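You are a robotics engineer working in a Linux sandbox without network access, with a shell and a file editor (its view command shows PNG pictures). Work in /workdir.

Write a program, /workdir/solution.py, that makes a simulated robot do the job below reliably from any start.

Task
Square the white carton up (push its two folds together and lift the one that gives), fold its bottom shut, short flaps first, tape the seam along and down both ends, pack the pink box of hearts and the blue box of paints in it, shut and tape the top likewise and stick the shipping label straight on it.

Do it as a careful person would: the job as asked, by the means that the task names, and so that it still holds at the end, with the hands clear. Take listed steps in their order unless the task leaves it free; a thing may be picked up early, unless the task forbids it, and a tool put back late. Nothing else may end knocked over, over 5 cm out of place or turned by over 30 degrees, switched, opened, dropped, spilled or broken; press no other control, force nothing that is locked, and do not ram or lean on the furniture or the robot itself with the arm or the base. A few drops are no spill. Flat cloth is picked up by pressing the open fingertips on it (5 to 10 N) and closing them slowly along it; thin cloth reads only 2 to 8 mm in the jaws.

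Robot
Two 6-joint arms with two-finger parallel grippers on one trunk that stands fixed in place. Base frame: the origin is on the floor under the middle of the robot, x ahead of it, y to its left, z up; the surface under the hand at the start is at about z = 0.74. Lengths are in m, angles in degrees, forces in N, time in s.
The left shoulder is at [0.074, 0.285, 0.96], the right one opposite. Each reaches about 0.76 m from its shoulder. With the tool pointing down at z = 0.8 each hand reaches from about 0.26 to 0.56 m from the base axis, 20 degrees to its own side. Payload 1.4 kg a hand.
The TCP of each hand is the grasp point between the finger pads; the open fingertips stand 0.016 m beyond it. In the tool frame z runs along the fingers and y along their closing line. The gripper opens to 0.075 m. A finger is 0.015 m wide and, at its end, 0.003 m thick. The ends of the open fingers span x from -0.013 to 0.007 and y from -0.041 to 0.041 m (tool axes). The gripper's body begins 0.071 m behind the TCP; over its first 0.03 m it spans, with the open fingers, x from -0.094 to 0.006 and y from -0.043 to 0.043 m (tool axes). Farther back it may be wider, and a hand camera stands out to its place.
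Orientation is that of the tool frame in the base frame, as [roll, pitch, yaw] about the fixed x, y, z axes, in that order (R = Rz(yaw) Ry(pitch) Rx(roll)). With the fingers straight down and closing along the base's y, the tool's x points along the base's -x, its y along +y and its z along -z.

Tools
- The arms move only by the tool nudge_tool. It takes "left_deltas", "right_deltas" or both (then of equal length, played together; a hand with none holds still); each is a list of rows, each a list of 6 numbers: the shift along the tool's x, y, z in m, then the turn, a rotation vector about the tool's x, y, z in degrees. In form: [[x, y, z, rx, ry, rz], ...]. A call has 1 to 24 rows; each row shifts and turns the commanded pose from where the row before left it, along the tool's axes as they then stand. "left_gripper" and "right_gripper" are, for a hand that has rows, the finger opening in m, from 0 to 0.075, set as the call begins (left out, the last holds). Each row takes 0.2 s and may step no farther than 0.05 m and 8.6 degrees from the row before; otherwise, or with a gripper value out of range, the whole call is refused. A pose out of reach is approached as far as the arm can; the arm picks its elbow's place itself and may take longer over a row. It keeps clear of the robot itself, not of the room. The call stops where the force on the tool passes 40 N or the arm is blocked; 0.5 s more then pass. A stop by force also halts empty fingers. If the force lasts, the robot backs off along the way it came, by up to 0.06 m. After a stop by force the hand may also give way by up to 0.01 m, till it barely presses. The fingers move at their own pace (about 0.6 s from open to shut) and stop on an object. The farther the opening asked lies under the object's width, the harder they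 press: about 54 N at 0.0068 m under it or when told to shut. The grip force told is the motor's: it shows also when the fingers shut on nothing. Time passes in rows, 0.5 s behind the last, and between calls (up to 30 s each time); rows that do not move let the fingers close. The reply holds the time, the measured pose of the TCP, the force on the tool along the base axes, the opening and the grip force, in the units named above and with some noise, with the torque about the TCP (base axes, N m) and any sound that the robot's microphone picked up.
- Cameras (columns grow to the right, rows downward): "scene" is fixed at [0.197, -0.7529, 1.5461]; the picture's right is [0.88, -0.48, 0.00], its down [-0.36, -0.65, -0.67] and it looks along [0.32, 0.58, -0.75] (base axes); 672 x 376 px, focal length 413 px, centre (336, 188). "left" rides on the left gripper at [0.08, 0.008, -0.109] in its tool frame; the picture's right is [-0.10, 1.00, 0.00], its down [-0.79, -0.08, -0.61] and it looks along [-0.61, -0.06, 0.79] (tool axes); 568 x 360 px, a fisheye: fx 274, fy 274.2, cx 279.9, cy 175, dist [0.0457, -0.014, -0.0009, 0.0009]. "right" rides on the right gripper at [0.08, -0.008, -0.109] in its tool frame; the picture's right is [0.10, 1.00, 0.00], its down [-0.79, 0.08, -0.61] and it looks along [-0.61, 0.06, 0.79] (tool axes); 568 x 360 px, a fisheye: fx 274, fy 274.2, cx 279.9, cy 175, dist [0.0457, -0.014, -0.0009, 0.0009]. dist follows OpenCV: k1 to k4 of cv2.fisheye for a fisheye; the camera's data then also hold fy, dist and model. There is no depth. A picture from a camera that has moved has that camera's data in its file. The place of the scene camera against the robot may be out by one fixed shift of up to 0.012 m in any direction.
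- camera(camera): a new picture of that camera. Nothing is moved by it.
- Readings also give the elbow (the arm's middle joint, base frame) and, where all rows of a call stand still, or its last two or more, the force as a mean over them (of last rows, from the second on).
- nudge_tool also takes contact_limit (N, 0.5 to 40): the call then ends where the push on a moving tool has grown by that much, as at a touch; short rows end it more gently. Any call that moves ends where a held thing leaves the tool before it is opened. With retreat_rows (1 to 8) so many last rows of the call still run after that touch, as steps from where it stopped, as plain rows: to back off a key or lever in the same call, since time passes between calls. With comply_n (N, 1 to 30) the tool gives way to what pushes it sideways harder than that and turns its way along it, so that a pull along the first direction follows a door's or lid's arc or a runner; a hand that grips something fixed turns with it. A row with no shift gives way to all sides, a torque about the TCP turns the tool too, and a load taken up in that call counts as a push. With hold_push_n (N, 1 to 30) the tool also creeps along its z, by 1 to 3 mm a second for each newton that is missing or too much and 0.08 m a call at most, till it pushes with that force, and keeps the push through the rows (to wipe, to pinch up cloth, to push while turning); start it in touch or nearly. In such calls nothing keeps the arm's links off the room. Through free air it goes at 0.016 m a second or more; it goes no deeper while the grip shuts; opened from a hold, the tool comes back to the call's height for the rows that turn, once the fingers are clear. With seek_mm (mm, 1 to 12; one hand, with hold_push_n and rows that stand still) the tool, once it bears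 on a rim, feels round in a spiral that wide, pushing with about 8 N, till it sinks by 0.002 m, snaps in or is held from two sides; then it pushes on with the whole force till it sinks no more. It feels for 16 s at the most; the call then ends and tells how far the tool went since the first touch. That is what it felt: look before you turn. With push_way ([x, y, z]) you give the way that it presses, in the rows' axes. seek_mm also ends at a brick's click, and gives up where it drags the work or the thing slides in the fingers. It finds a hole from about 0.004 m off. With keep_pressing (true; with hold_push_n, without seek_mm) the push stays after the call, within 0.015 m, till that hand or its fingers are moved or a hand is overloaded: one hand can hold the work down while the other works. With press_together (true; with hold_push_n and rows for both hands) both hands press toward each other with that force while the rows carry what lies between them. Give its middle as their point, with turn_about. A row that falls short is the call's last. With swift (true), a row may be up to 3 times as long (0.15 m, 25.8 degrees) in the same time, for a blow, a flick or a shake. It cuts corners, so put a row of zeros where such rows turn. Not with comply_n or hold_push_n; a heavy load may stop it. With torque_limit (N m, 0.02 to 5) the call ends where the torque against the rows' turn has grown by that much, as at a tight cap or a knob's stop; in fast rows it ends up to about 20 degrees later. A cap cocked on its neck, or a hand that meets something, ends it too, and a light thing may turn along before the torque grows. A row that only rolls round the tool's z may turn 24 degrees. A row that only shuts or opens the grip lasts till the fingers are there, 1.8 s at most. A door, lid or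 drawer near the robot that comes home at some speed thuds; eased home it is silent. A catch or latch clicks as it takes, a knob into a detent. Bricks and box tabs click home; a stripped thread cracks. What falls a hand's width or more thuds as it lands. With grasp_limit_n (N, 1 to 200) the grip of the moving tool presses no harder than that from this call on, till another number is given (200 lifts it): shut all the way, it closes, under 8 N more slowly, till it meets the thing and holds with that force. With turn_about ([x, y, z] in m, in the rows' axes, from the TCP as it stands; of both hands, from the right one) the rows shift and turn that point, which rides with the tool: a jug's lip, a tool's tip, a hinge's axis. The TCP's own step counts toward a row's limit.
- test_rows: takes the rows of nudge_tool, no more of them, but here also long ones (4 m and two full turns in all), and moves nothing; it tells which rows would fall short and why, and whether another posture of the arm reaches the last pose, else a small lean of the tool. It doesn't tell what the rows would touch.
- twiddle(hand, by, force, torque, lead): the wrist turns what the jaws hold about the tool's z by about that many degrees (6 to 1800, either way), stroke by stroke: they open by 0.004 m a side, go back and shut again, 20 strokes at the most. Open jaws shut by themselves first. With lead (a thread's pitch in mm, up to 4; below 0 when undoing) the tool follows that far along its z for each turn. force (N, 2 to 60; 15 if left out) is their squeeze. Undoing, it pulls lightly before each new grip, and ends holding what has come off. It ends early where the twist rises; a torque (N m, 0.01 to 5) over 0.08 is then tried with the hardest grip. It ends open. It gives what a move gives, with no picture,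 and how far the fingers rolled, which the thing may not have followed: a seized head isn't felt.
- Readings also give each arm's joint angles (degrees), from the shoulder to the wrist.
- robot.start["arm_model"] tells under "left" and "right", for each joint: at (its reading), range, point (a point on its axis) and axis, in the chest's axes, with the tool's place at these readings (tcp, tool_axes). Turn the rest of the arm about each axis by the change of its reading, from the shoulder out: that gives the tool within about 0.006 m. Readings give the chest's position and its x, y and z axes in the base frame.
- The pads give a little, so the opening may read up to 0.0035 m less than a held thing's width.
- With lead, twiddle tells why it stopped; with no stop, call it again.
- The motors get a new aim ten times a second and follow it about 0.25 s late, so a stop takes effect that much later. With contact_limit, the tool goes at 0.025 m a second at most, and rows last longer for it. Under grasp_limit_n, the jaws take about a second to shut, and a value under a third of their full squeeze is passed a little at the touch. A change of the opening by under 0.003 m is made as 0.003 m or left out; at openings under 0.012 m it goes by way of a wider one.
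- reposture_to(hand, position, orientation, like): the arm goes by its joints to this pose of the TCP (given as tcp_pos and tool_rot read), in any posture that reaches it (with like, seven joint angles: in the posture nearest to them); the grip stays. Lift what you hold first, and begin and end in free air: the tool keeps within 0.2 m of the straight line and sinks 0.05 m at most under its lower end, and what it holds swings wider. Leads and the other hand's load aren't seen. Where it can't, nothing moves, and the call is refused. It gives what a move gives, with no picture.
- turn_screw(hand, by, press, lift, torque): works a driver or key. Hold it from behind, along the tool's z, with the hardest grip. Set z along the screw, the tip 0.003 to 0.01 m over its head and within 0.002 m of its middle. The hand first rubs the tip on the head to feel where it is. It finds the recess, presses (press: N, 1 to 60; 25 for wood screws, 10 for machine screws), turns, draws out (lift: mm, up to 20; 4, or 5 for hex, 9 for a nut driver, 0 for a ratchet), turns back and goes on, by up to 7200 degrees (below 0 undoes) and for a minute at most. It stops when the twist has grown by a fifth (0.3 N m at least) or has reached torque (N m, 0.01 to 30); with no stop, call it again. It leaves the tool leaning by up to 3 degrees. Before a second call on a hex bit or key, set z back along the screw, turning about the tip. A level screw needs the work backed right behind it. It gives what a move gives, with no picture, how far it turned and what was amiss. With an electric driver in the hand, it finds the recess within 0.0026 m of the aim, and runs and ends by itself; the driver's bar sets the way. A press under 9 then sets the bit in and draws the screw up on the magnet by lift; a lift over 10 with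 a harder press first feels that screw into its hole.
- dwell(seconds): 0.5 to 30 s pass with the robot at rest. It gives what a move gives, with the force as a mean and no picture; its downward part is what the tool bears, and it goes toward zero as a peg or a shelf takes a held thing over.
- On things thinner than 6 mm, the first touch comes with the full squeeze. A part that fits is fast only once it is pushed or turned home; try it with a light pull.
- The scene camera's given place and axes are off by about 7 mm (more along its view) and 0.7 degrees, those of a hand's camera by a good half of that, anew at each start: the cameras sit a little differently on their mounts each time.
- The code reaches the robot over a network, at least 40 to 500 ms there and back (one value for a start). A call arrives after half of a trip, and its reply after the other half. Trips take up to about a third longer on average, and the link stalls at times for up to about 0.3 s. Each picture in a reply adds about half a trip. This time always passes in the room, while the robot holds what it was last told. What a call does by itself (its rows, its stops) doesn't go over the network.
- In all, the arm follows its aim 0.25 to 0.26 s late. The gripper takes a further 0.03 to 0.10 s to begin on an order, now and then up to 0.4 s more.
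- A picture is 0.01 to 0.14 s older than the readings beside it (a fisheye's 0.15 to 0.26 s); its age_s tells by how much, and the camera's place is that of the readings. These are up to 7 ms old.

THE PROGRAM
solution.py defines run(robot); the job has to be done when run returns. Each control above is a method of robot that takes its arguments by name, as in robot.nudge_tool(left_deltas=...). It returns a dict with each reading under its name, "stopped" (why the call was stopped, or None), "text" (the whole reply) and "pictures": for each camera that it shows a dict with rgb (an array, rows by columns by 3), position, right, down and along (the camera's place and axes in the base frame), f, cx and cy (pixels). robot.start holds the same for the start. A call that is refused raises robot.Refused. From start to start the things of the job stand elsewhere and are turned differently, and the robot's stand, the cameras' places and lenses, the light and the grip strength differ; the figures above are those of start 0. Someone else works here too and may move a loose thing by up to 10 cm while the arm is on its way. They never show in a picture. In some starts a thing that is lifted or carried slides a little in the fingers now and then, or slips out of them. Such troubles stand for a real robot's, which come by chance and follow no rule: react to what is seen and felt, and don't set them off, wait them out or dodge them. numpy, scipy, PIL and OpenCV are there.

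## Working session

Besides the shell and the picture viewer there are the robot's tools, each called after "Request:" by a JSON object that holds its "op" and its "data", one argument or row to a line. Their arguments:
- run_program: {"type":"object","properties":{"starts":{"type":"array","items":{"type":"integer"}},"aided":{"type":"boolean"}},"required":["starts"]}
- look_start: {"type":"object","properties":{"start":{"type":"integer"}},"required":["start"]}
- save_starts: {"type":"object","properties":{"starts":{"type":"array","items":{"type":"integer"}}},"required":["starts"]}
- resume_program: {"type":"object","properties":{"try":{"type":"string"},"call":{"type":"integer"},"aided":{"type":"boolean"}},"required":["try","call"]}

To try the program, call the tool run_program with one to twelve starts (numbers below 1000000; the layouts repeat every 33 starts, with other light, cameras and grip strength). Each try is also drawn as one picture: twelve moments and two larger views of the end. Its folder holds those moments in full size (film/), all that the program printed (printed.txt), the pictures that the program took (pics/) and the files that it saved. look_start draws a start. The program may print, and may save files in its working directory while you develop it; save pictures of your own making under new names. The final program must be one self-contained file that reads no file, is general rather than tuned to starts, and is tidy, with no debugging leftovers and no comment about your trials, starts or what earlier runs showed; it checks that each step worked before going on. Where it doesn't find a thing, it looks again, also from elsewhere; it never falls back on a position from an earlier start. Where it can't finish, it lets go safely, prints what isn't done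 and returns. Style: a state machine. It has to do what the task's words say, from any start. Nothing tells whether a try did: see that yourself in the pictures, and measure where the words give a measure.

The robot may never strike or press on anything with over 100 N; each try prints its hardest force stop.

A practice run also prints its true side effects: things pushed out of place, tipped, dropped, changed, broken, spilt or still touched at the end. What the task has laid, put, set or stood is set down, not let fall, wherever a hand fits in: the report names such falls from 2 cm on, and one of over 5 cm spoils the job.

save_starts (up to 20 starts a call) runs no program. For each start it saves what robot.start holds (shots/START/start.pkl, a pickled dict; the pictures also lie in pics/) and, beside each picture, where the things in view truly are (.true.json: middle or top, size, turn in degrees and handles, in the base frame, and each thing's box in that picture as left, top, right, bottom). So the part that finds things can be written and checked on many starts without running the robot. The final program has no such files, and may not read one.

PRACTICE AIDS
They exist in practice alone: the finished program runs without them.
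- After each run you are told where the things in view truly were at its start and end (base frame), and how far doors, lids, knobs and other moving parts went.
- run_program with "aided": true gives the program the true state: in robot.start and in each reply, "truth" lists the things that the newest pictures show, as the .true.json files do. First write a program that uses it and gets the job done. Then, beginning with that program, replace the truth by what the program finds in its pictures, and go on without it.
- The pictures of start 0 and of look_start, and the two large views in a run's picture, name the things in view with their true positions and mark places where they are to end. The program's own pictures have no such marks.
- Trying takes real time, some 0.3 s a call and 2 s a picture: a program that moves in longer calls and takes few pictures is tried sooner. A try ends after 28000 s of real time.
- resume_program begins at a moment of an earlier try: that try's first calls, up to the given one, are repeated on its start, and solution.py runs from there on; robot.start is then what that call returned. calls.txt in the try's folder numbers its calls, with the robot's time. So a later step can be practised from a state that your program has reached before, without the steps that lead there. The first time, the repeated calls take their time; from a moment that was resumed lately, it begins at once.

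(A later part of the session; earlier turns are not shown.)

```bash
cd /workdir && cat src/g_scene.py
```

```text
# ---------------------------------------------------------------- what is where

# Poses (x, y, z, bearing, tilt, roll) of the left and right hand from which the table is first looked over.
SURVEY = [((0.36, 0.23, 0.90, -80, 5, -90), (0.31, -0.19, 0.90, -60, 30, -65)),
          ((0.44, -0.05, 0.95, -5, 35, 45), (0.36, -0.46, 0.90, -35, 10, -45)),
          ((0.42, 0.24, 0.91, 35, 40, 90), (0.45, -0.10, 1.00, 70, 35, 35)),
          ((0.50, 0.25, 0.98, -20, 20, 40), (0.47, -0.43, 0.93, 35, 30, 100)),
          ((0.34, 0.37, 0.88, -55, 5, -65), (0.48, -0.20, 0.94, -10, 15, 45)),
          ((0.49, 0.19, 0.94, -50, 40, -60), (0.47, -0.44, 0.94, -65, 30, 25)),
          ((0.28, 0.11, 0.92, -60, 30, -70), (0.48, -0.16, 0.90, 20, 35, 95)),
          ((0.44, 0.20, 0.99, 35, 30, -30), (0.45, -0.51, 0.92, -60, 20, 20)),
          ((0.47, 0.23, 0.91, 35, 5, -35), (0.44, -0.59, 0.95, -30, 25, 55))]


def pose_aim(pose):
    return Aim(vec(*pose[:3]), tool(*pose[3:]))


def rest(name):
    """Where a hand waits, out of the way of the other."""
    return pose_aim((0.36, 0.34 * SIDES[name], 0.95, 0, 15, 0))


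def aside(name):
    """Where a hand waits while the other reaches over to its side."""
    return pose_aim((0.34, 0.45 * SIDES[name], 0.98, 25 * SIDES[name], 40, 0))


class Scene:
    """Where the things were last seen, and the ways to look for them."""

    def __init__(self, rig):
        self.rig = rig
        self.places = {}
        self.carton = self.carton_to_be = self.fallen_gun = None
        self.packed = []
        self.front = self.left_end = None
        self.surveyed = False

    def note(self, name, place):
        self.places[name] = place
        self.rig.obstacles[name] = block_at(place, *ROOM[name])

    def note_carton(self, carton):
        self.carton = carton
        self.rig.obstacles['carton'] = bounding(carton.shape(carton.state), carton.state[2])

    def flatten(self):
        """Takes the carton for a flat sheet again."""
        self.carton = None
        self.forget('carton')
        self.find('sheet', self.rig.arms.values())

    def forget(self, name):
        self.rig.obstacles.pop(name, None)

    def take_stock(self):
        """Looks for what a setback may have left elsewhere: the carton, and things that have left a hand unseen."""
        arms, gun_lost = list(self.rig.arms.values()), 'gun' not in self.rig.obstacles or self.fallen_gun is not None
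        if gun_lost:
            self.rig.obstacles['unknown'] = Block(vec(0.6, 0, TABLE), vec(0.9, 2, 0.32))
        if self.carton is None:
            self.find('sheet', arms)
        else:
            views, middle = [self.rig.look('scene')], self.carton.rim - 0.04 * Z
            for arm in arms:
                views = self.look_again(arm, middle, views)
            cartons = [each for carton in (self.carton, self.carton_to_be) if carton for each in carton.variants()]
            self.measure(cartons, (0.02, 0.02, 8, 10, *[0.1 if self.carton.stance == 'lying' else 10] * 4), arms, views)
        if gun_lost:
            self.find_fallen_gun()
        for name in set(BOXES) - set(self.rig.obstacles) - set(self.packed):
            if not self.in_carton(name, self.rig.left):
                self.find(name, [self.rig.left])

    def find_fallen_gun(self):
        """Looks down on the table round the gun's last place, then at the gun from several sides."""
        rig, views = self.rig, [self.rig.look('scene')]
        last = vec(0.5, np.clip(self.places['gun'][1], -0.4, 0.1), TABLE)
        for arm in rig.arms.values():
            views = self.look_again(arm, last + 0.12 * arm.side * Y, [], -Z) + views
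        for attempt in range(6):
            guess = self.guess_fallen_gun(views)
            if attempt and self.note_fallen_gun(views, guess):
                return self.forget('unknown')
            middle = fallen_gun_shape(guess).mean((0, 1))
            views = self.look_again(rig.left if middle[1] > (-0.3 if attempt % 2 else 0) else rig.right, middle, views)
        raise Setback('the gun was not found')

    def guess_fallen_gun(self, views):
        """Roughly how the gun lies, on the table or on the carton."""
        for name in set(BOXES) & set(self.rig.obstacles):
            views = [view.behind(box_shape(BOXES[name][0] + 0.012)(self.places[name])) for view in views]
        beside = [view.behind(self.carton.shape(self.carton.state)) for view in views]
        return max(search_fallen_gun(beside, [(0.46, -0.42, 0), (0.46, 0.14, 0)], 0.3, GUN_RESTS),
                   search_fallen_gun(views, [self.carton.rim - TABLE * Z], 0.14, GUN_RESTS[:2]), key=lambda each: each[0])[1]

    def note_fallen_gun(self, views, guess):
        """Whether the gun's outline fits near a guess. Unless it lies flat on the table, its state is kept."""
        faces = self.carton.shape(self.carton.state)
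        found = refit_fallen_gun([view.behind(faces, gun_pose(guess)[0]) for view in views], guess)
        if found.support < WELL_SEEN or found.doubt[:2].max() > 0.003:
            return False
        p, R = gun_pose(found.state)
        self.note('gun', found.state[[0, 1, 3]])
        self.fallen_gun = None if R[2, 2] > cos(12) and found.state[2] < 0.012 else found.state
        if self.fallen_gun is not None:
            self.rig.obstacles['gun'] = bounding(p + GUN_HULL @ R.T, found.state[3])
        return True

    def room(self, points, ignore=()):
        """How far points are from the robot's body and from the things on the table."""
        blocks = [block for name, block in self.rig.obstacles.items() if name not in ('table', *ignore)]
        return np.min([block.distance(points) for block in blocks + ROBOT_BODY], 0)

    def aim_cost(self, arm, aims, gap, ignore):
        """How badly aims suit an arm, by its joints' range and by the things that it comes near."""
        margin = arm.margin(*aims, aims[0].by(0.06 * Z))
        if margin < 3:
            return np.inf
        room = self.rig.room(arm.spheres(np.array([arm.angles(aim) for aim in aims]), gap), ignore).min()
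        return max(12 - margin, 0) / 10 + 200 * max(0.008 - room, 0)

    def survey(self):
        rig, views = self.rig, []
        rig.obstacles['unknown'] = Block(vec(0.6, 0, TABLE), vec(0.9, 2, 0.18))
        for poses in SURVEY:
            rig.travel(*map(pose_aim, poses))
            views += [rig.look('left'), rig.look('right')]
        views.append(rig.look('scene'))
        rig.balance(views)
        marks = calibrate(rig, views)
        self.front, self.left_end = find_table(views)
        for name in FINDERS:
            self.find(name, rig.arms.values(), views=views)
        self.forget('unknown')
        rig.obstacles['leaflet'] = find_leaflet(marks, [rig.obstacles[name] for name in FINDERS])
        self.surveyed = True

    def pictures(self, point):
        return [self.rig.look(camera) for camera in ['scene'] + [name for name, arm in self.rig.arms.items()
                                                                 if arm.faces(point)]]

    def look_again(self, arm, point, views, way=None):
        self.rig.travel(**{arm.name: self.rig.vantage(arm, point, views, way)}, jaws={arm.name: OPEN})
        return views + [self.rig.look(arm.name)]

    def past_carton(self, views, place):
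        """The views without what the carton hides of the table round a place."""
        if self.carton is None or place is None:
            return views
        return [view.behind(self.carton.shape(self.carton.state), at_height(place, TABLE)) for view in views]

    def find(self, name, free=(), views=None, doubt=0.0015):
        """Finds a loose thing, first near where it was. Free hands go to look from elsewhere if need be."""
        last, free = self.places.get(name), list(free)
        views = views or self.pictures(at_height(last, TABLE))

        def allowed(points, reach):
            inside = anywhere(points) if last is None else near(last, reach)(points)
            return inside & ~near(self.places['gun'], 0.14)(points) if name in BOXES else inside

        for attempt in range(5):
            found = FINDERS[name](self.past_carton(views, last), partial(allowed, reach=0.13 + 0.1 * attempt), last)
            if found.support > WELL_SEEN and found.doubt[:2].max() < doubt:
                self.note(name, found.state)
                return found.state
            if not free:
                break
            centre = found.state if last is None or attempt % 2 else last
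            views = self.look_again(free[attempt % len(free)], at_height(centre, TABLE), views)
        if name in GRIPS:
            self.forget(name)
        raise Setback(f'the {name} was not found')

    def still_at(self, name, place, tolerance, free):
        """Whether a thing lies where it was, seen without taking a hand away."""
        aims = [arm.aim for arm in free]
        shift = self.find(name, free, doubt=max(tolerance / 5, 0.0015)) - place
        stayed = all(arm.aim is aim for arm, aim in zip(free, aims))
        return stayed and norm(shift[:2]) < tolerance and abs(wrap(shift[2], 180)) < 500 * tolerance

    def measure(self, cartons, spread, free, views=None):
        """Fits the carton to new pictures, starting from the ways it may be, then from guesses round those."""
        middle, spread = cartons[0].rim - 0.04 * Z, vec(*spread)
        views, guesses = views or self.pictures(middle), cartons

        def fitted(carton, shift=0.0):
            found = fit(carton.shape, carton.state + shift, spread, views, 'card')
            return found.support, found.doubt[:2].max(), replace(carton, state=found.state)

        for attempt in range(4):
            fits = sorted(map(fitted, guesses), key=lambda each: -each[0])
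            for k, noise in enumerate(self.rig.random.normal(size=(6 + 8 * attempt, len(spread)))):
                if max(each[0] for each in fits) < PLAINLY_SEEN:
                    fits.append(fitted(fits[k % min(3, len(guesses))][2] if len(cartons) > 1 else cartons[0],
                                       (1.5 + attempt) * noise * spread))
            support, doubt, carton = max(fits, key=lambda each: each[0])
            if support > WELL_SEEN and doubt < 0.0012:
                self.note_carton(carton)
                self.carton_to_be = None
                return carton
            views, guesses = self.look_again(free[attempt % len(free)], middle, views), [carton] + cartons
        raise Setback('the carton is not as expected')

    def in_carton(self, name, arm):
        """Whether a box's colour shows inside the open carton; it is then noted as packed."""
        carton, views = self.carton, []
        if carton is None or carton.stance != 'upright':
            return False
        points = np.array([carton.at(along, across, -0.05) for along in np.arange(-0.095, 0.1, 0.003)
                           for across in np.arange(-0.066, 0.07, 0.003)])
        for attempt in range(3):
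            view = self.look_again(arm, carton.rim, views, -Z)[-1] if attempt or not arm.faces(carton.rim) \
                else self.rig.look(arm.name)
            rays = points - view.position
            seen = view.shows(points) & (meets(carton.shape(carton.state), view.position, unit(rays)) > norm(rays))
            coloured = view.sample(likeness(view, BOXES[name][1]), view.project(points[seen])) > 0.5
            if coloured.sum() > 40:
                self.packed.append(name)
                return True
            views.append(view)
        return False

    def views_of_ends(self, views):
        """More pictures that show the carton's top and both its end walls."""
        views = views + [self.rig.look('scene')]
        for arm in self.rig.arms.values():
            outward = -arm.side * self.carton.u
            points = self.carton.strip(HALF_LENGTH * outward, HALF_LENGTH * outward - 0.07 * Z)
            for _ in range(3):
                views = self.look_again(arm, points.mean((0, 1)), views, unit(-outward - 0.7 * Z))
                if views[-1].shows(points).mean() > 0.97:
                    break
        return views
```

```bash
cd /workdir && cat src/h_carrying.py
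```

```text
# ---------------------------------------------------------------- carrying the boxes and the gun

HOVER, CARRY = 0.04, 0.045
GUN_GRASPS = [(tilt, backward) for backward in (False, True) for tilt in range(0, 33 if backward else 49, 8)]
PARKING = vec(0.36, -0.54, 65)  # about where the gun lies handy for taping
# By the side from which a fallen gun's handle is taken: the pitch and roll at which a hand can set it down.
RIGHTING = {0: [(0, 0)], 90: [(0, -25)], 270: [(0, 25)], 180: [(-21, -100), (-6, 100)]}


@dataclass
class Grip:
    """How a thing is taken, and the load that it is in its own frame, whose origin lies at a height."""
    opening: float
    widths: np.ndarray
    squeeze: float
    height: float
    load: Load


def box_grip(name, size):
    middle = size[2] / 2 * Z
    return Grip(OPEN, size[1:], 15, TABLE, Load(name, 0.7, middle, beads(middle - 0.042 * X, middle + 0.042 * X, 0.024, 5)))


GRIPS = {name: box_grip(name, size) for name, (size, _) in BOXES.items()}
GRIPS['gun'] = Grip(0.06, vec(0.021, 0.03), 200, GUN_HEIGHT, Load('gun', 4.5, vec(0.075, 0.02, 0), np.vstack([
    beads((-0.09, 0, 0), (0.03, 0, 0), 0.017, 5), beads((0.15, -0.015, 0), GUN_ROLLER, 0.028, 2),
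    [(*GUN_ROLL + 0.03 * heading(angle), 0.03) for angle in range(0, 360, 45)]])))


def outline(size):
    """Points round a footprint."""
    faces = box_faces((*-size[:2] / 2, 0), (*size[:2] / 2, TABLE - 0.1))[-1:]
    return np.vstack([faces[0], edge_points(faces, np.full(4, 7))[0]])


def raised(aim, distance):
    """The aim moved as nearly upward as it can be without the jaws brushing what lies between them."""
    return aim.by(distance * unit(Z - aim.R[2, 1] * aim.R[:, 1]))


class Carrier:
    """Picks things up and sets them down with one hand."""

    def __init__(self, scene, hand):
        self.scene, self.rig, self.arm = scene, scene.rig, scene.rig.arms[hand]
        self.homes = {}

    def go(self, way, **options):
        self.rig.move(**{self.arm.name: way}, **options)

    def grasp_cost(self, name, grasp):
        return self.scene.aim_cost(self.arm, [grasp], GRIPS[name].opening, (name, 'sheet', 'table'))

    def pick(self, name, planner):
        """Takes a thing by the grasp that a planner gives first, once it is seen to lie under the hand."""
        for _ in range(4):
            place, plan = self.scene.places[name], planner()
            self.hover(name, plan[0])
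            if self.scene.still_at(name, place, 0.008, [self.arm]):
                break
        else:
            raise Setback(f'the {name} does not keep still')
        found = self.scene.places[name]
        grasp = plan[0].by((found - place) * LEVEL)
        self.homes.setdefault(name, found)
        self.arm.way_back = name, grasp, found
        self.seize(name, grasp, at_height(found, GRIPS[name].height), turn(Z, place[2]))
        return plan

    def hover(self, name, grasp):
        self.rig.travel(**{self.arm.name: raised(grasp, HOVER)}, jaws={self.arm.name: GRIPS[name].opening})

    def seize(self, name, grasp, origin, axes):
        """Lifts a thing whose own frame lies at an origin, with these axes."""
        arm, grip = self.arm, GRIPS[name]
        self.go(raised(grasp, 0.025))
        self.go(grasp, times=2)
        self.rig.grip(grip.squeeze, **{arm.name: 0})
        self.scene.forget(name)
        if np.abs(arm.gap - grip.widths).min() > 0.007:
            raise Setback(f'the {name} is not in the jaws')
        origin, axes = (origin - arm.p) @ arm.R, grasp.R.T @ axes
        arm.load = replace(grip.load, centre=origin + axes @ grip.load.centre, spheres=placed(grip.load.spheres, origin, axes))
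        self.go(grasp.by(CARRY * Z), free=True)

    def let_go(self, release, opening):
        self.go(release.by(0.012 * Z), times=2)
        self.go(release.by(-0.002 * Z), gain=0)
        self.arm.load = None
        self.go(release, gain=0)
        self.rig.grip(**{self.arm.name: opening})

    def put(self, name, release, spot):
        self.rig.travel(**{self.arm.name: release.by(CARRY * Z)})
        self.let_go(release, GRIPS[name].opening)
        self.go(raised(release, 0.06), free=True)
        self.scene.note(name, spot)
        if name == 'gun' and self.scene.fallen_gun is not None:
            self.scene.forget(name)
        else:
            self.scene.find(name, [self.arm])

    def put_down(self):
        """Sets what the hand holds down where it was taken, or where it can lie better."""
        if self.arm.load and self.arm.load.name in GRIPS:
            self.put(*self.arm.way_back)


def box_grasp(name, place, flip, tilt, lean=0, offset=0.0, base=TABLE):
    """The jaws across a box, tilted along it and leant across it, off its middle toward the hand's camera."""
    top = at_height(place, base + BOXES[name][0][2] - 0.004) - offset * heading(place[2] + flip)
    return Aim(top, turn(Z, place[2] + flip) @ turn(X, lean) @ tool(0, tilt), ZERO)


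class Boxes(Carrier):
    """Takes the boxes out of the way, and later into the carton."""
    lower_height = BOXES[PACKING_ORDER[0]][0][2]

    def best_grasp(self, name, place, flip, tilt, offset=0.0):
        grasps = [(abs(lean) / 10, box_grasp(name, place, flip, tilt, lean, offset)) for lean in (0, -8, 8, -18, 18)]
        return min(((cost + self.grasp_cost(name, grasp), grasp) for cost, grasp in grasps), key=lambda pair: pair[0])

    def intrusion(self, name, place, keep_out):
        """How far a box at this place reaches into a block, beyond the table, or too near other things."""
        points = posed(outline(BOXES[name][0]), place)
        return max(-keep_out.distance(points).min(), self.scene.front + 0.015 - points[:, 0].min(),
                   points[:, 1].max() - self.scene.left_end + 0.005, 0.025 - self.scene.room(points, [name]).min())

    def plan_shift(self, name, keep_out):
        """Grasps that take a box from its place to a handy one outside a block."""
        place = self.scene.places[name]

        def spot_cost(spot):
            reach = norm((spot - shoulder(1))[:2])
            return (60 * max(self.intrusion(name, spot, keep_out), 0) + 12 * max(reach - 0.42, 0.2 - reach, 0)
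                    + spot[0] + spot[1] + abs(spot[2] + 60) / 300)

        spots = [vec(*spot) for spot in product(np.arange(self.scene.front + 0.04, 0.6, 0.02),
                                                np.arange(0.18, 0.44, 0.016), range(-90, 1, 18))]
        plans, spots = [], sorted(spots, key=spot_cost)[:30:3]
        for flip, tilt in product((0, 180), range(-20, 51, 10)):
            cost, grasp = self.best_grasp(name, place, flip, tilt)
            for spot, spot_flip in product(spots, (0, 180)) if np.isfinite(cost) else ():
                release_cost, release = self.best_grasp(name, spot, spot_flip, tilt)
                plans.append((cost + release_cost + abs(tilt) / 40 + 2 * spot_cost(spot), grasp, release, spot))
        return cheapest(plans, f'the {name} is out of reach')

    def shift(self, name, keep_out):
        self.put(name, *self.pick(name, partial(self.plan_shift, name, keep_out))[1:])

    def plan_packing(self, name):
        """A grasp and a release in the carton. The lower box is held so that the camera passes outside the flap."""
        carton, lower = self.scene.carton, name == PACKING_ORDER[0]
        base = TABLE + 2 * CARD + (0 if lower else self.lower_height)
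        offset, plans = 0.022 if lower else 0.01, []
        for flip, tilt in product((0, 180), (-7, -2, 4) if lower else (-7, 0, 6)):
            cost, grasp = self.best_grasp(name, self.scene.places[name], flip, tilt, offset)
            release = box_grasp(name, carton.state[:3], 0, min(tilt, -5) if lower else tilt, 0, offset, base)
            plans.append((cost + abs(tilt - (-7 if lower else 2)) / 10, grasp, release))
        return cheapest(plans, f'the {name} cannot be taken upright')

    def pack(self, name):
        release = self.pick(name, partial(self.plan_packing, name))[1]
        width = self.arm.gap
        if name == PACKING_ORDER[0]:
            self.lower_height = max(BOXES[name][0][1:], key=lambda side: abs(side - width))
        heights = np.linspace(self.scene.carton.rim[2] + LONG_FLAP + 0.055, release.p[2] + 0.025, 5)
        way = [self.arm.eased(replace(release, p=at_height(release.p, z))) for z in heights]
        self.rig.travel(left=way[0])
        self.go(way[0])
        self.go(way[1:], step=0.015)
        self.let_go(self.arm.eased(release), width + 0.016)
        self.go(way[::-1], step=0.02, free=True)


def gun_grasp(place, tilt, backward=False):
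    return Aim(at_height(place, GUN_HEIGHT), tool(place[2] + 180 * backward, tilt), ZERO)


def carried(aim, p, R):
    """An aim in a thing's own frame, when the thing has this pose."""
    return replace(aim, p=p + R @ aim.p, R=R @ aim.R)


def clash_with_gun(held):
    """The cost of a hand's nearness to the roll, the nose and the side plate, for a grasp in the gun's frame."""
    parts = np.vstack([GRIPS['gun'].load.spheres[5:], beads((0.026, -0.03, -0.024), (0.026, 0.03, -0.024), 0.016, 5)])
    return 200 * max(0.006 - sphere_gap(placed(hand_spheres(0.05), held.p, held.R), parts), 0)


class Gun(Carrier):
    """Turns the gun so that it can be taken for taping, which is with the hand's camera over the roll."""

    def plan_move(self, spots, spot_cost):
        place, plans = self.scene.places['gun'], []
        for tilt, backward in GUN_GRASPS:
            grasp = gun_grasp(place, tilt, backward)
            cost = self.grasp_cost('gun', grasp) + abs(tilt - 8) / 40
            for spot in spots if np.isfinite(cost) else ():
                release = gun_grasp(spot, tilt, backward)
                plans.append((cost + self.grasp_cost('gun', release) + spot_cost(spot), grasp, release, spot))
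        return cheapest(plans, 'the gun is out of reach')

    def parking_cost(self, spot):
        roll, nose = posed(np.array([GUN_ROLL, GUN_ROLLER]), spot)
        astray = max(self.scene.front + 0.07 - roll[0], -0.52 - roll[1], roll[1] + 0.43, nose[1] + 0.35,
                     0.05 - self.scene.room(at_height(nose, TABLE), ['gun']), 0)
        margin = self.arm.margin(*(gun_grasp(spot, slant, True).by(up * Z) for slant in (-10, 14) for up in (0, 0.06)))
        return 100 * astray + max(16 - margin, 0) / 4 + abs(spot[2] - PARKING[2]) / 100

    def turn_round(self):
        spots = sorted((vec(*spot) for spot in product(np.arange(0.28, 0.46, 0.02), np.arange(-0.6, -0.47, 0.02),
                                                       range(40, 90, 6))), key=self.parking_cost)[:24]
        self.rig.travel(left=aside('left'))
        self.put('gun', *self.pick('gun', partial(self.plan_move, spots, self.parking_cost))[1:])

    def lies_flat(self):
        return self.scene.fallen_gun is None

    def lies_handy(self):
        return self.parking_cost(self.scene.places['gun']) < 3

    def plan_taking(self, slant):
        grasp = gun_grasp(self.scene.places['gun'], slant, True)
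        return cheapest([(self.grasp_cost('gun', grasp), grasp)], 'the gun does not lie handy')

    def take(self, slant):
        self.pick('gun', partial(self.plan_taking, slant))

    def is_home(self):
        off = self.scene.places['gun'] - self.homes.get('gun', self.scene.places['gun'])
        return norm(off[:2]) < 0.02 and abs(wrap(off[2])) < 10

    def put_back(self):
        self.put('gun', *self.pick('gun', partial(self.plan_move, [self.homes['gun']], lambda spot: 0))[1:])


class Retrieval:
    """Brings a gun that has fallen a step nearer to lying flat at its parking place, with the hand that can."""

    def __init__(self, scene):
        self.scene, self.rig = scene, scene.rig
        self.guns = {name: Gun(scene, name) for name in SIDES}
        self.state = np.insert(scene.places['gun'], [2, 3, 3], 0) if scene.fallen_gun is None else scene.fallen_gun
        self.p, self.R = gun_pose(self.state)

    def grasps(self, gun, side):
        """Grasps on the handle from one of its sides, each with how it lies in the gun's frame once the jaws have shut."""
        for along, flip, tilt in product((-0.012, -0.032, -0.052), (0, 180), range(-60, 61, 12)):
            held = Aim(along * X, turn(X, side) @ tool(flip, tilt), ZERO)
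            leant = [(abs(lean) / 10, carried(held, self.p, self.R @ turn(X, lean))) for lean in (0, -10, 10, -20, 20)]
            leant = [(cost + abs(grasp.R[2, 1]) + gun.grasp_cost('gun', grasp), grasp) for cost, grasp in leant
                     if abs(grasp.R[2, 1]) < 0.75 and grasp.R[2, 2] < -0.4 and clash_with_gun(held) < 1]
            cost, grasp = min(leant, key=lambda pair: pair[0], default=(np.inf, None))
            if np.isfinite(cost):
                yield cost + abs(tilt) / 40 + clash_with_gun(held) - 15 * along, held, grasp

    def landings(self, arm, pitch, roll):
        """Poses on the free part of the table in which the gun just touches it, so tilted."""
        states = vec(*product(np.arange(0.24, 0.6, 0.04), np.arange(-0.6, 0.3, 0.04), [0], range(5, 360, 20), [pitch], [roll]))
        p, R = gun_pose(states)
        hull, reach = p[:, None] + GUN_HULL @ np.swapaxes(R, 1, 2), norm((p - shoulder(arm.side))[:, :2])
        middle = p + R @ GRIPS['gun'].load.centre
        free = (hull[..., 0].min(1) > self.scene.front - 0.05) & (middle[:, 0] > self.scene.front + 0.07) & \
               (hull[..., 1].min(1) > -0.72) & (self.scene.room(hull, ['gun']).min(1) > 0.03) & (reach < 0.62)
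        costs = (20 * np.maximum(0.26 - reach, 0) + 6 * norm(p[:, :2] - PARKING[:2]) + 2 * (abs(roll) > 45)
                 + np.abs(wrap(states[:, 3] - PARKING[2])) / 120 + 8 * np.maximum(self.scene.front + 0.02 - hull[..., 0].min(1), 0))
        return zip(costs[free], states[free][:, [0, 1, 3]], p[free], R[free])

    def handing_cost(self, spot):
        """How badly the right hand can take the gun from a spot where it lies flat."""
        return min(self.guns['right'].grasp_cost('gun', gun_grasp(spot, tilt, backward))
                   for tilt, backward in GUN_GRASPS[::2])

    def plan(self):
        options, plans = [], [(np.inf,)]
        for gun, (side, tilts) in product(self.guns.values(), RIGHTING.items()):
            grasps = list(self.grasps(gun, side))
            for spot_cost, *landing in (each for tilt in tilts if grasps for each in self.landings(gun.arm, *tilt)):
                options += [(spot_cost + cost, gun, held, grasp, *landing) for cost, held, grasp in grasps]
        for least, gun, held, grasp, spot, p, R in sorted(options, key=lambda option: option[0]):
            if least > plans[-1][0]:
                break
            release = carried(held, p, R)
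            cost = least + self.scene.aim_cost(gun.arm, [release], 0.04, ['gun'])
            if cost < plans[-1][0] and gun.arm is self.rig.left and R[2, 2] > 0.5:
                cost += self.handing_cost(spot)
            if cost < plans[-1][0]:
                plans.append((cost, gun, held, grasp, release, spot))
        return cheapest(plans, 'the fallen gun is out of reach')

    def carry_out(self):
        """Plans anew from what the hand sees above the gun, if it lies otherwise than thought."""
        scene = self.scene
        gun, held, grasp, *landing = self.plan()
        other = self.rig.other(gun.arm)
        self.rig.travel(**{other.name: aside(other.name)})
        gun.hover('gun', grasp)
        if not scene.note_fallen_gun(scene.pictures(self.p), self.state):
            self.scene.forget('gun')
            raise Setback('the gun is not seen under the hand')
        seen = Retrieval(scene)
        if norm(seen.p - self.p) < 0.012 and norm(turn_between(seen.R, self.R)) < 12:
            grasp = grasp.by(carried(held, seen.p, seen.R).p - grasp.p)
            scene.fallen_gun, gun.arm.way_back = seen.state, ('gun', *landing)
            gun.seize('gun', grasp, seen.p, grasp.R @ held.R.T)
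            gun.put_down()
```

```bash
cd /workdir && cat src/k_label.py src/z_job.py
```

```text
# ---------------------------------------------------------------- the label

BITE = 0.017  # how far the fingertips reach over the label's free end
LABEL_ACROSS = -0.028
STRAIGHT = 8


def label_pinch(place, z, bend, swing, roll):
    """Flat jaws on the label's near end, bent down toward its far end and swung round in their own plane."""
    tip = at_height(place, z) - (LABEL[0] / 2 - BITE + 0.01 * abs(sin(swing))) * heading(place[2])
    return Aim(tip, turn(Z, place[2]) @ turn(Y, bend) @ turn(Z, swing) @ tool(0, 90, roll))


def patch(place, z, size):
    """A level grid of points, 1 mm apart, along and across a place."""
    along, across = np.meshgrid(*(np.arange(-side / 2, side / 2, 0.001) for side in size[:2]))
    return posed(np.dstack([along, across, np.full_like(along, z)]), place)


def shades(views, points):
    """The brightness at the points; those that no picture shows count as blank paper."""
    shade, weight = fused(views, lambda view: np.float32(view.rgb[..., 1]), points)
    return cv2.GaussianBlur(np.float32(np.where(weight > 0, shade, np.percentile(shade, 85))), (0, 0), 1.2)


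class Labelling:
    """The left hand peels the label off and lays it on the carton; the right hand presses it down."""

    def __init__(self, scene):
        self.scene, self.rig = scene, scene.rig
        self.left, self.right = self.rig.left, self.rig.right
        self.hold = self.print = None
        self.laid = False

    def goal(self):
        carton = self.scene.carton
        return at_height(carton.at(0, LABEL_ACROSS), carton.state[2])

    def cost(self, aim, ignore):
        return self.scene.aim_cost(self.left, [aim, aim.back(0.04)], 0.03, [ignore])

    def plans(self):
        """Costs, each with a pinch on the feeder, and the bend, swing and roll of the jaws on the carton."""
        for swing, roll in product(range(-40, 41, 10), (90, -90)):
            taking = [(self.cost(aim, 'label') + bend / 15, aim) for bend in range(15, 61, 5)
                      for aim in [label_pinch(self.scene.places['label'], TABLE + FEEDER[2], bend, swing, roll)]]
            laying = [(self.cost(label_pinch(self.goal(), self.scene.carton.rim[2], bend, swing, roll), 'carton')
                       + bend / 15, bend) for bend in range(25, 51, 5)]
            (cost, pinch), (more, bend) = min(taking, key=lambda pair: pair[0]), min(laying)
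            yield cost + more + abs(swing) / 30, pinch, (bend, swing, roll)

    def better_place(self):
        """Where the carton is to go if it stands in the hand's way to the label, or None."""
        carton, nearest, costs = self.scene.carton, max(self.scene.front + 0.06, 0.36), {}
        for place in [None, *product((nearest, nearest + 0.04), (-0.11, -0.15), (-88, -100))]:
            self.scene.note_carton(replace(carton, state=np.r_[place, carton.state[3:]]) if place else carton)
            costs[place] = min(plan[0] for plan in self.plans()) + (1.5 - 10 * place[1] if place else 0)
        self.scene.note_carton(carton)
        return min(costs, key=costs.get)

    def peel(self):
        rig = self.rig
        rig.travel(right=rest('right'))
        for _ in range(4):
            views = []
            for _ in range(2):
                views = self.scene.look_again(self.left, at_height(self.scene.places['label'], TABLE + FEEDER[2]), views)
            place = self.scene.find('label', [self.left], views)
            self.print = shades(views, patch(place, TABLE + FEEDER[2], LABEL - 0.008))
            pinch, self.hold = cheapest(self.plans(), 'the label is out of reach')
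            rig.travel(left=pinch.back(0.045), jaws={'left': 0.03})
            if self.scene.still_at('label', place, 0.012, [self.left]):
                break
        else:
            raise Setback('the label does not keep still')
        rig.move(left=pinch.back(0.025), times=2)
        rig.move(left=pinch, times=2, step=0.01)
        rig.grip(left=0)
        self.left.load = Load('label', 0, TIP, beads(TIP, TIP + 0.07 * Z, 0.02, 3))
        way = heading(place[2])
        for up, back in ((0.01, 0.004), (0.025, 0.01), (0.05, 0.02), (0.09, 0.03)):
            rig.move(left=pinch.by(up * Z - back * way), gain=0, step=0.008)

    def views_of(self, points, views):
        """The pictures so far, and more from the right hand until they show all points."""
        for _ in range(3):
            if views and np.any([view.shows(points) for view in views], 0).mean() > 0.9:
                break
            views = self.scene.look_again(self.right, points.mean((0, 1)), views, -Z)
        return views

    def on_feeder(self):
        points = patch(self.scene.places['label'], TABLE + FEEDER[2], LABEL - 0.02)
        white, weight = fused(self.views_of(points, [self.rig.look('scene')]), partial(likeness, colour='white'), points)
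        return (white * weight).sum() > 0.4 * weight.sum()

    def on_carton(self):
        """How far the label's print is turned from the seam and shifted from its goal, or None if it does not show."""
        goal, z, size, matches = self.goal(), self.scene.carton.rim[2], LABEL + 0.05, []
        views = self.views_of(patch(goal, z, LABEL + 0.02), [])
        for angle in range(-30, 31):
            match = cv2.matchTemplate(shades(views, patch(goal + angle * Z, z, size)), self.print, cv2.TM_CCOEFF_NORMED)
            _, score, _, corner = cv2.minMaxLoc(match)
            matches.append((score, angle, 0.001 * norm(corner - vec(*match.shape[::-1]) / 2)))
        return max(matches)[1:] if max(matches)[0] > 0.5 else None

    def dab(self, along):
        carton = self.scene.carton
        aim = self.right.eased(Aim(carton.at(along, LABEL_ACROSS), tool(carton.state[2] + 180, 8)))
        self.rig.move(right=aim.by(0.012 * Z), jaws={'right': 0.036})
        self.rig.move(right=[aim.pushing(-Z), aim.pushing(-6 * Z)], gain=0, step=0.005)
        return aim

    def lay(self):
        rig, carton = self.rig, self.scene.carton
        aim, u = label_pinch(self.goal(), carton.rim[2] + 0.006, *self.hold), carton.u
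        rig.travel(aim.by(0.09 * Z + 0.012 * u), Aim(carton.at(0.09, LABEL_ACROSS, 0.05), tool(carton.state[2] + 180, 15)))
        rig.move(left=aim.by(0.06 * Z + 0.012 * u), times=2)
        for up, ahead in ((0.04, 0.01), (0.02, 0.004), (0, 0)):
            rig.move(left=aim.by(up * Z + ahead * u), step=0.006)
        for along in (0.035, 0.01):
            press = self.dab(along)
            if along > 0.02:
                rig.move(right=press.by(0.015 * Z), gain=0)
        self.left.load, self.laid = None, True
        rig.move(left=aim.by(0.005 * Z), jaws={'left': 0.012}, gain=0, still=4)
        rig.move(left=aim.by(0.005 * Z).back(0.025), gain=0, step=0.006)
        rig.move(left=aim.by(0.02 * Z).back(0.07), gain=0)
        rig.move(right=press.by(0.015 * Z), gain=0)
        rig.travel(left=rest('left'))

    def smooth(self):
        for along in (-0.005, -0.022, -0.039, 0.022, 0.039):
            self.rig.move(right=self.dab(along).by(0.015 * Z), gain=0)
        self.rig.move(right=self.right.aim.by(0.04 * Z), free=True)


# ---------------------------------------------------------------- the job

STEPS = ['carton squared up', 'bottom taped', 'boxes packed', 'top taped', 'label stuck on', 'gun put back']
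MOST_TRIES, MOST_VISITS = 5, 24
CLASPABLE = 0.068  # the widest slot between the long flaps that the open jaws can straddle


class Job:
    """The state machine. Each state is a method that does a step, checks it and names the next state."""

    def __init__(self, robot):
        self.rig = Rig(robot)
        self.left, self.right = self.rig.left, self.rig.right
        self.scene = Scene(self.rig)
        self.boxes, self.gun = Boxes(self.scene, 'left'), Gun(self.scene, 'right')
        self.handling, self.folding = Handling(self.scene), Folding(self.scene)
        self.labelling, self.taping = Labelling(self.scene), None
        self.done, self.abandoned = set(), False
        self.strips, self.visits, self.failures = Counter(), Counter(), Counter()

    def survey(self):
        self.scene.survey()
        return 'clear_work_place'

    def clear_work_place(self):
        keep_out = Block(vec(self.handling.sheet_goal()[0], -0.05, TABLE), vec(0.3, 0.63, 1))
        in_the_way = [name for name in BOXES
                      if keep_out.distance(posed(outline(BOXES[name][0]), self.scene.places[name])).min() < -0.012]
        if not in_the_way:
            return 'place_sheet'
        self.rig.travel(right=rest('right'))
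        self.boxes.shift(max(in_the_way, key=lambda name: self.scene.places[name][1]), keep_out)
        return 'clear_work_place'

    def place_sheet(self):
        if self.handling.sheet_lies_well():
            return 'open_sheet'
        self.handling.slide_sheet(self.handling.sheet_goal())
        return 'place_sheet'

    def open_sheet(self):
        tube = self.handling.lift_fold()
        if tube is None:
            return 'place_sheet'
        self.look_at_tube(tube)
        return 'square_up'

    def look_at_tube(self, expected):
        return self.scene.measure([expected], (0.008, 0.012, 3, 10, 0.1, 0.1, 0.1, 0.1), [self.right])

    def square_up(self):
        corner = self.scene.carton.state[3]
        if corner < 10:
            self.scene.flatten()
            return 'place_sheet'
        if 76 < corner < 104:
            self.done.add('carton squared up')
            return 'stand_up'
        self.look_at_tube(self.handling.over_bend(self.scene.carton))
        return 'square_up'

    def look_at_carton(self, expected, flap_doubt=4, views=None):
        return self.scene.measure([expected], (0.012, 0.012, 5, 8, *[flap_doubt] * 4), [self.left, self.right], views)

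    def look_from_above(self, expected):
        self.folding.hover(expected)
        return self.look_at_carton(expected)

    def stand_up(self):
        goal = self.handling.turning_place()
        if not self.lies_within(goal, 0.045, 12):
            self.look_at_tube(self.handling.shift(self.scene.carton, goal))
            return 'square_up'
        self.look_from_above(self.handling.stand_up(self.scene.carton))
        return 'close_carton'

    def lies_within(self, goal, distance, angle):
        off = self.scene.carton.state[:3] - goal
        return np.abs(off[:2]).max() < distance and abs(off[2]) < angle

    def close_carton(self):
        """Picks the next step at the upper end, by how its flaps stand."""
        carton = self.scene.carton
        goal = self.handling.closing_place(carton.stance)
        if carton.flaps[2:].min() >= 36:
            self.taping = Taping.planned(self.scene)
            ready = self.lies_within(goal, 0.008, 2.5) or self.taping.leeway() > 1.4 and self.lies_within(goal, 0.03, 8)
            return 'take_gun' if ready else 'place_carton'
        if not self.lies_within(goal, 0.018, 6):
            return 'place_carton'
        if carton.flaps[2:].min() >= 14:
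            one_down = carton.flaps[2:].max() > 42 and np.ptp(carton.slot) < CLASPABLE
            return 'clasp_long_flaps' if one_down else 'press_long_flaps'
        return 'fold_long_flaps' if carton.flaps[:2].min() > 40 else 'fold_short_flaps'

    def place_carton(self):
        carton = self.scene.carton
        self.look_from_above(self.handling.shift(carton, self.handling.closing_place(carton.stance)))
        return 'close_carton'

    def fold_short_flaps(self):
        self.folding.short_flaps(self.scene.carton)
        if self.look_at_carton(self.scene.carton.folded(SHORT_IN), 10).flaps[:2].min() < 40:
            raise Setback('a short flap has not stayed folded')
        return 'close_carton'

    def fold_long_flaps(self):
        expected = self.folding.long_flaps(self.scene.carton)
        if self.look_at_carton(expected, 8).flaps[2:].min() < 14:
            raise Setback('a long flap has not stayed folded')
        return 'close_carton'

    def press_long_flaps(self):
        self.folding.press_long_flaps(self.scene.carton)
        if self.look_at_carton(self.scene.carton.folded(ALL_IN), 10).flaps[2:].max() < 36:
            raise Setback('the long flaps have not stayed down')
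        return 'close_carton'

    def clasp_long_flaps(self):
        self.folding.clasp(self.scene.carton)
        self.folding.unclasp()
        if self.look_at_carton(self.scene.carton.folded(ALL_IN), 6).flaps[2:].min() < 36:
            raise Setback('a long flap has not stayed down')
        return 'close_carton'

    def take_gun(self):
        if not self.gun.lies_handy():
            self.gun.turn_round()
            return 'take_gun'
        self.folding.clasp(self.scene.carton)
        self.gun.take(self.taping.slant)
        return 'tape'

    def fetch_gun(self):
        """Lays the gun flat and handy again after a fall."""
        if self.gun.lies_flat():
            with suppress(OutOfReach):
                self.gun.turn_round()
                return 'recover'
        Retrieval(self.scene).carry_out()
        return 'recover'

    def tape(self):
        self.taping.lay()
        self.gun.put_down()
        return 'check_tape'

    def check_tape(self):
        views = self.scene.views_of_ends([])
        carton = self.look_at_carton(self.scene.carton.folded(SHUT), 2, views)
        end = 'bottom' if carton.stance == 'bottom up' else 'top'
        lengths = tape_lengths(carton, views)
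        if (lengths < LEAST_TAPE).any():
            lengths = tape_lengths(carton, self.scene.views_of_ends(views))
        print(f'Tape at the {end}, on the right wall, the seam and the left wall:', lengths.round(3), 'm')
        self.strips[end] += 1
        if (lengths < LEAST_TAPE).any():
            return 'give_up' if self.strips[end] == MOST_TRIES else 'close_carton'
        self.done.add(f'{end} taped')
        return 'turn_over' if end == 'bottom' else 'peel_label'

    def turn_over(self):
        goal = self.handling.turning_place()
        if not self.lies_within(goal, 0.022, 6):
            self.look_at_carton(self.handling.shift(self.scene.carton, goal))
            return 'turn_over'
        self.look_from_above(self.handling.turn_over(self.scene.carton))
        return 'pack'

    def pack(self):
        if len(self.scene.packed) == len(PACKING_ORDER):
            self.done.add('boxes packed')
            self.look_from_above(self.scene.carton)
            return 'close_carton'
        name = PACKING_ORDER[len(self.scene.packed)]
        self.rig.travel(right=rest('right'))
        self.boxes.pack(name)
        if not self.scene.in_carton(name, self.left):
            raise Setback(f'the {name} is not in the carton')
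        return 'pack'

    def peel_label(self):
        place = self.labelling.better_place()
        if place:
            self.look_at_carton(self.handling.shift(self.scene.carton, vec(*place)), 2)
            return 'peel_label'
        self.labelling.peel()
        if self.labelling.on_feeder():
            self.left.load = None
            raise Setback('the label has stayed on its feeder')
        return 'lay_label'

    def lay_label(self):
        self.labelling.lay()
        return 'smooth_label'

    def smooth_label(self):
        self.labelling.smooth()
        return 'check_label'

    def check_label(self):
        found = self.labelling.on_carton()
        if found is None:
            self.labelling.laid = False
            return 'peel_label' if self.labelling.on_feeder() else 'give_up'
        print('The label is turned by {} degrees and lies {:.3f} m from its goal.'.format(*found))
        if abs(found[0]) > STRAIGHT:
            return 'give_up'
        self.done.add('label stuck on')
        return 'put_gun_back'

    def put_gun_back(self):
        if not self.gun.lies_flat():
            return 'fetch_gun'
        if not self.gun.is_home():
            self.gun.put_back()
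            return 'put_gun_back'
        self.done.add('gun put back')
        return 'finish'

    def finish(self):
        self.rig.draw_back()
        self.rig.travel(rest('left'), rest('right'), jaws=dict.fromkeys(SIDES, OPEN))
        return None

    def give_up(self):
        """Leaves the carton as it is and tidies up; if that is what fails, only lets go."""
        tidying, self.abandoned = self.abandoned or 'label stuck on' in self.done, True
        return 'let_go' if tidying or not self.scene.surveyed else 'recover'

    def let_go(self):
        for action in (self.rig.draw_back, self.boxes.put_down, self.gun.put_down, self.finish):
            with suppress(*TROUBLES):
                action()

    def recover(self):
        """Takes the hands clear, sets down what they hold, and looks how things stand now."""
        self.rig.draw_back()
        if self.right.load:
            self.rig.travel(left=aside('left'))
        for carrier in (self.boxes, self.gun):
            carrier.put_down()
        if not self.scene.surveyed:
            return 'survey'
        self.rig.travel(rest('left'), rest('right'))
        self.scene.take_stock()
        return self.next_step()

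    def next_step(self):
        carton, done = self.scene.carton, self.done
        gun_can_wait = 'top taped' in done and 'label stuck on' not in done and self.failures['fetch_gun'] > 1
        if not (gun_can_wait or self.gun.lies_flat() and (self.gun.is_home() or self.gun.lies_handy())):
            return 'fetch_gun'
        if self.abandoned or 'label stuck on' in done:
            return 'put_gun_back'
        if carton is None:
            return 'clear_work_place'
        if carton.stance == 'lying':
            return 'square_up'
        if carton.stance == 'bottom up' and 'bottom taped' in done:
            return 'turn_over'
        if carton.stance == 'upright' and 'boxes packed' not in done:
            return 'pack'
        if 'top taped' in done:
            return 'lay_label' if self.left.load else 'smooth_label' if self.labelling.laid else 'peel_label'
        return 'check_tape' if carton.flaps[2:].min() > 75 else 'close_carton'

    def enter(self, state):
        return getattr(self, state)()

    def work(self, state='survey'):
        visits, failures = self.visits, self.failures
        while state:
            visits[state] += 1
            if visits[state] > MOST_VISITS or failures[state] >= MOST_TRIES:
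                visits.clear()
                failures.clear()
                state = 'give_up'
            try:
                following = self.enter(state)
                failures[state] = 0
            except TROUBLES as trouble:
                print(f'{state}: {trouble}')
                if isinstance(trouble, Slipped) and trouble.name in GRIPS:
                    self.scene.places[trouble.name] = trouble.point * LEVEL
                failures[state] += 1
                following = 'recover'
            state = following
        missing = [step for step in STEPS if step not in self.done]
        print('Not done: ' + ', '.join(missing) if missing else 'The job is done.')


def run(robot):
    Job(robot).work()
```

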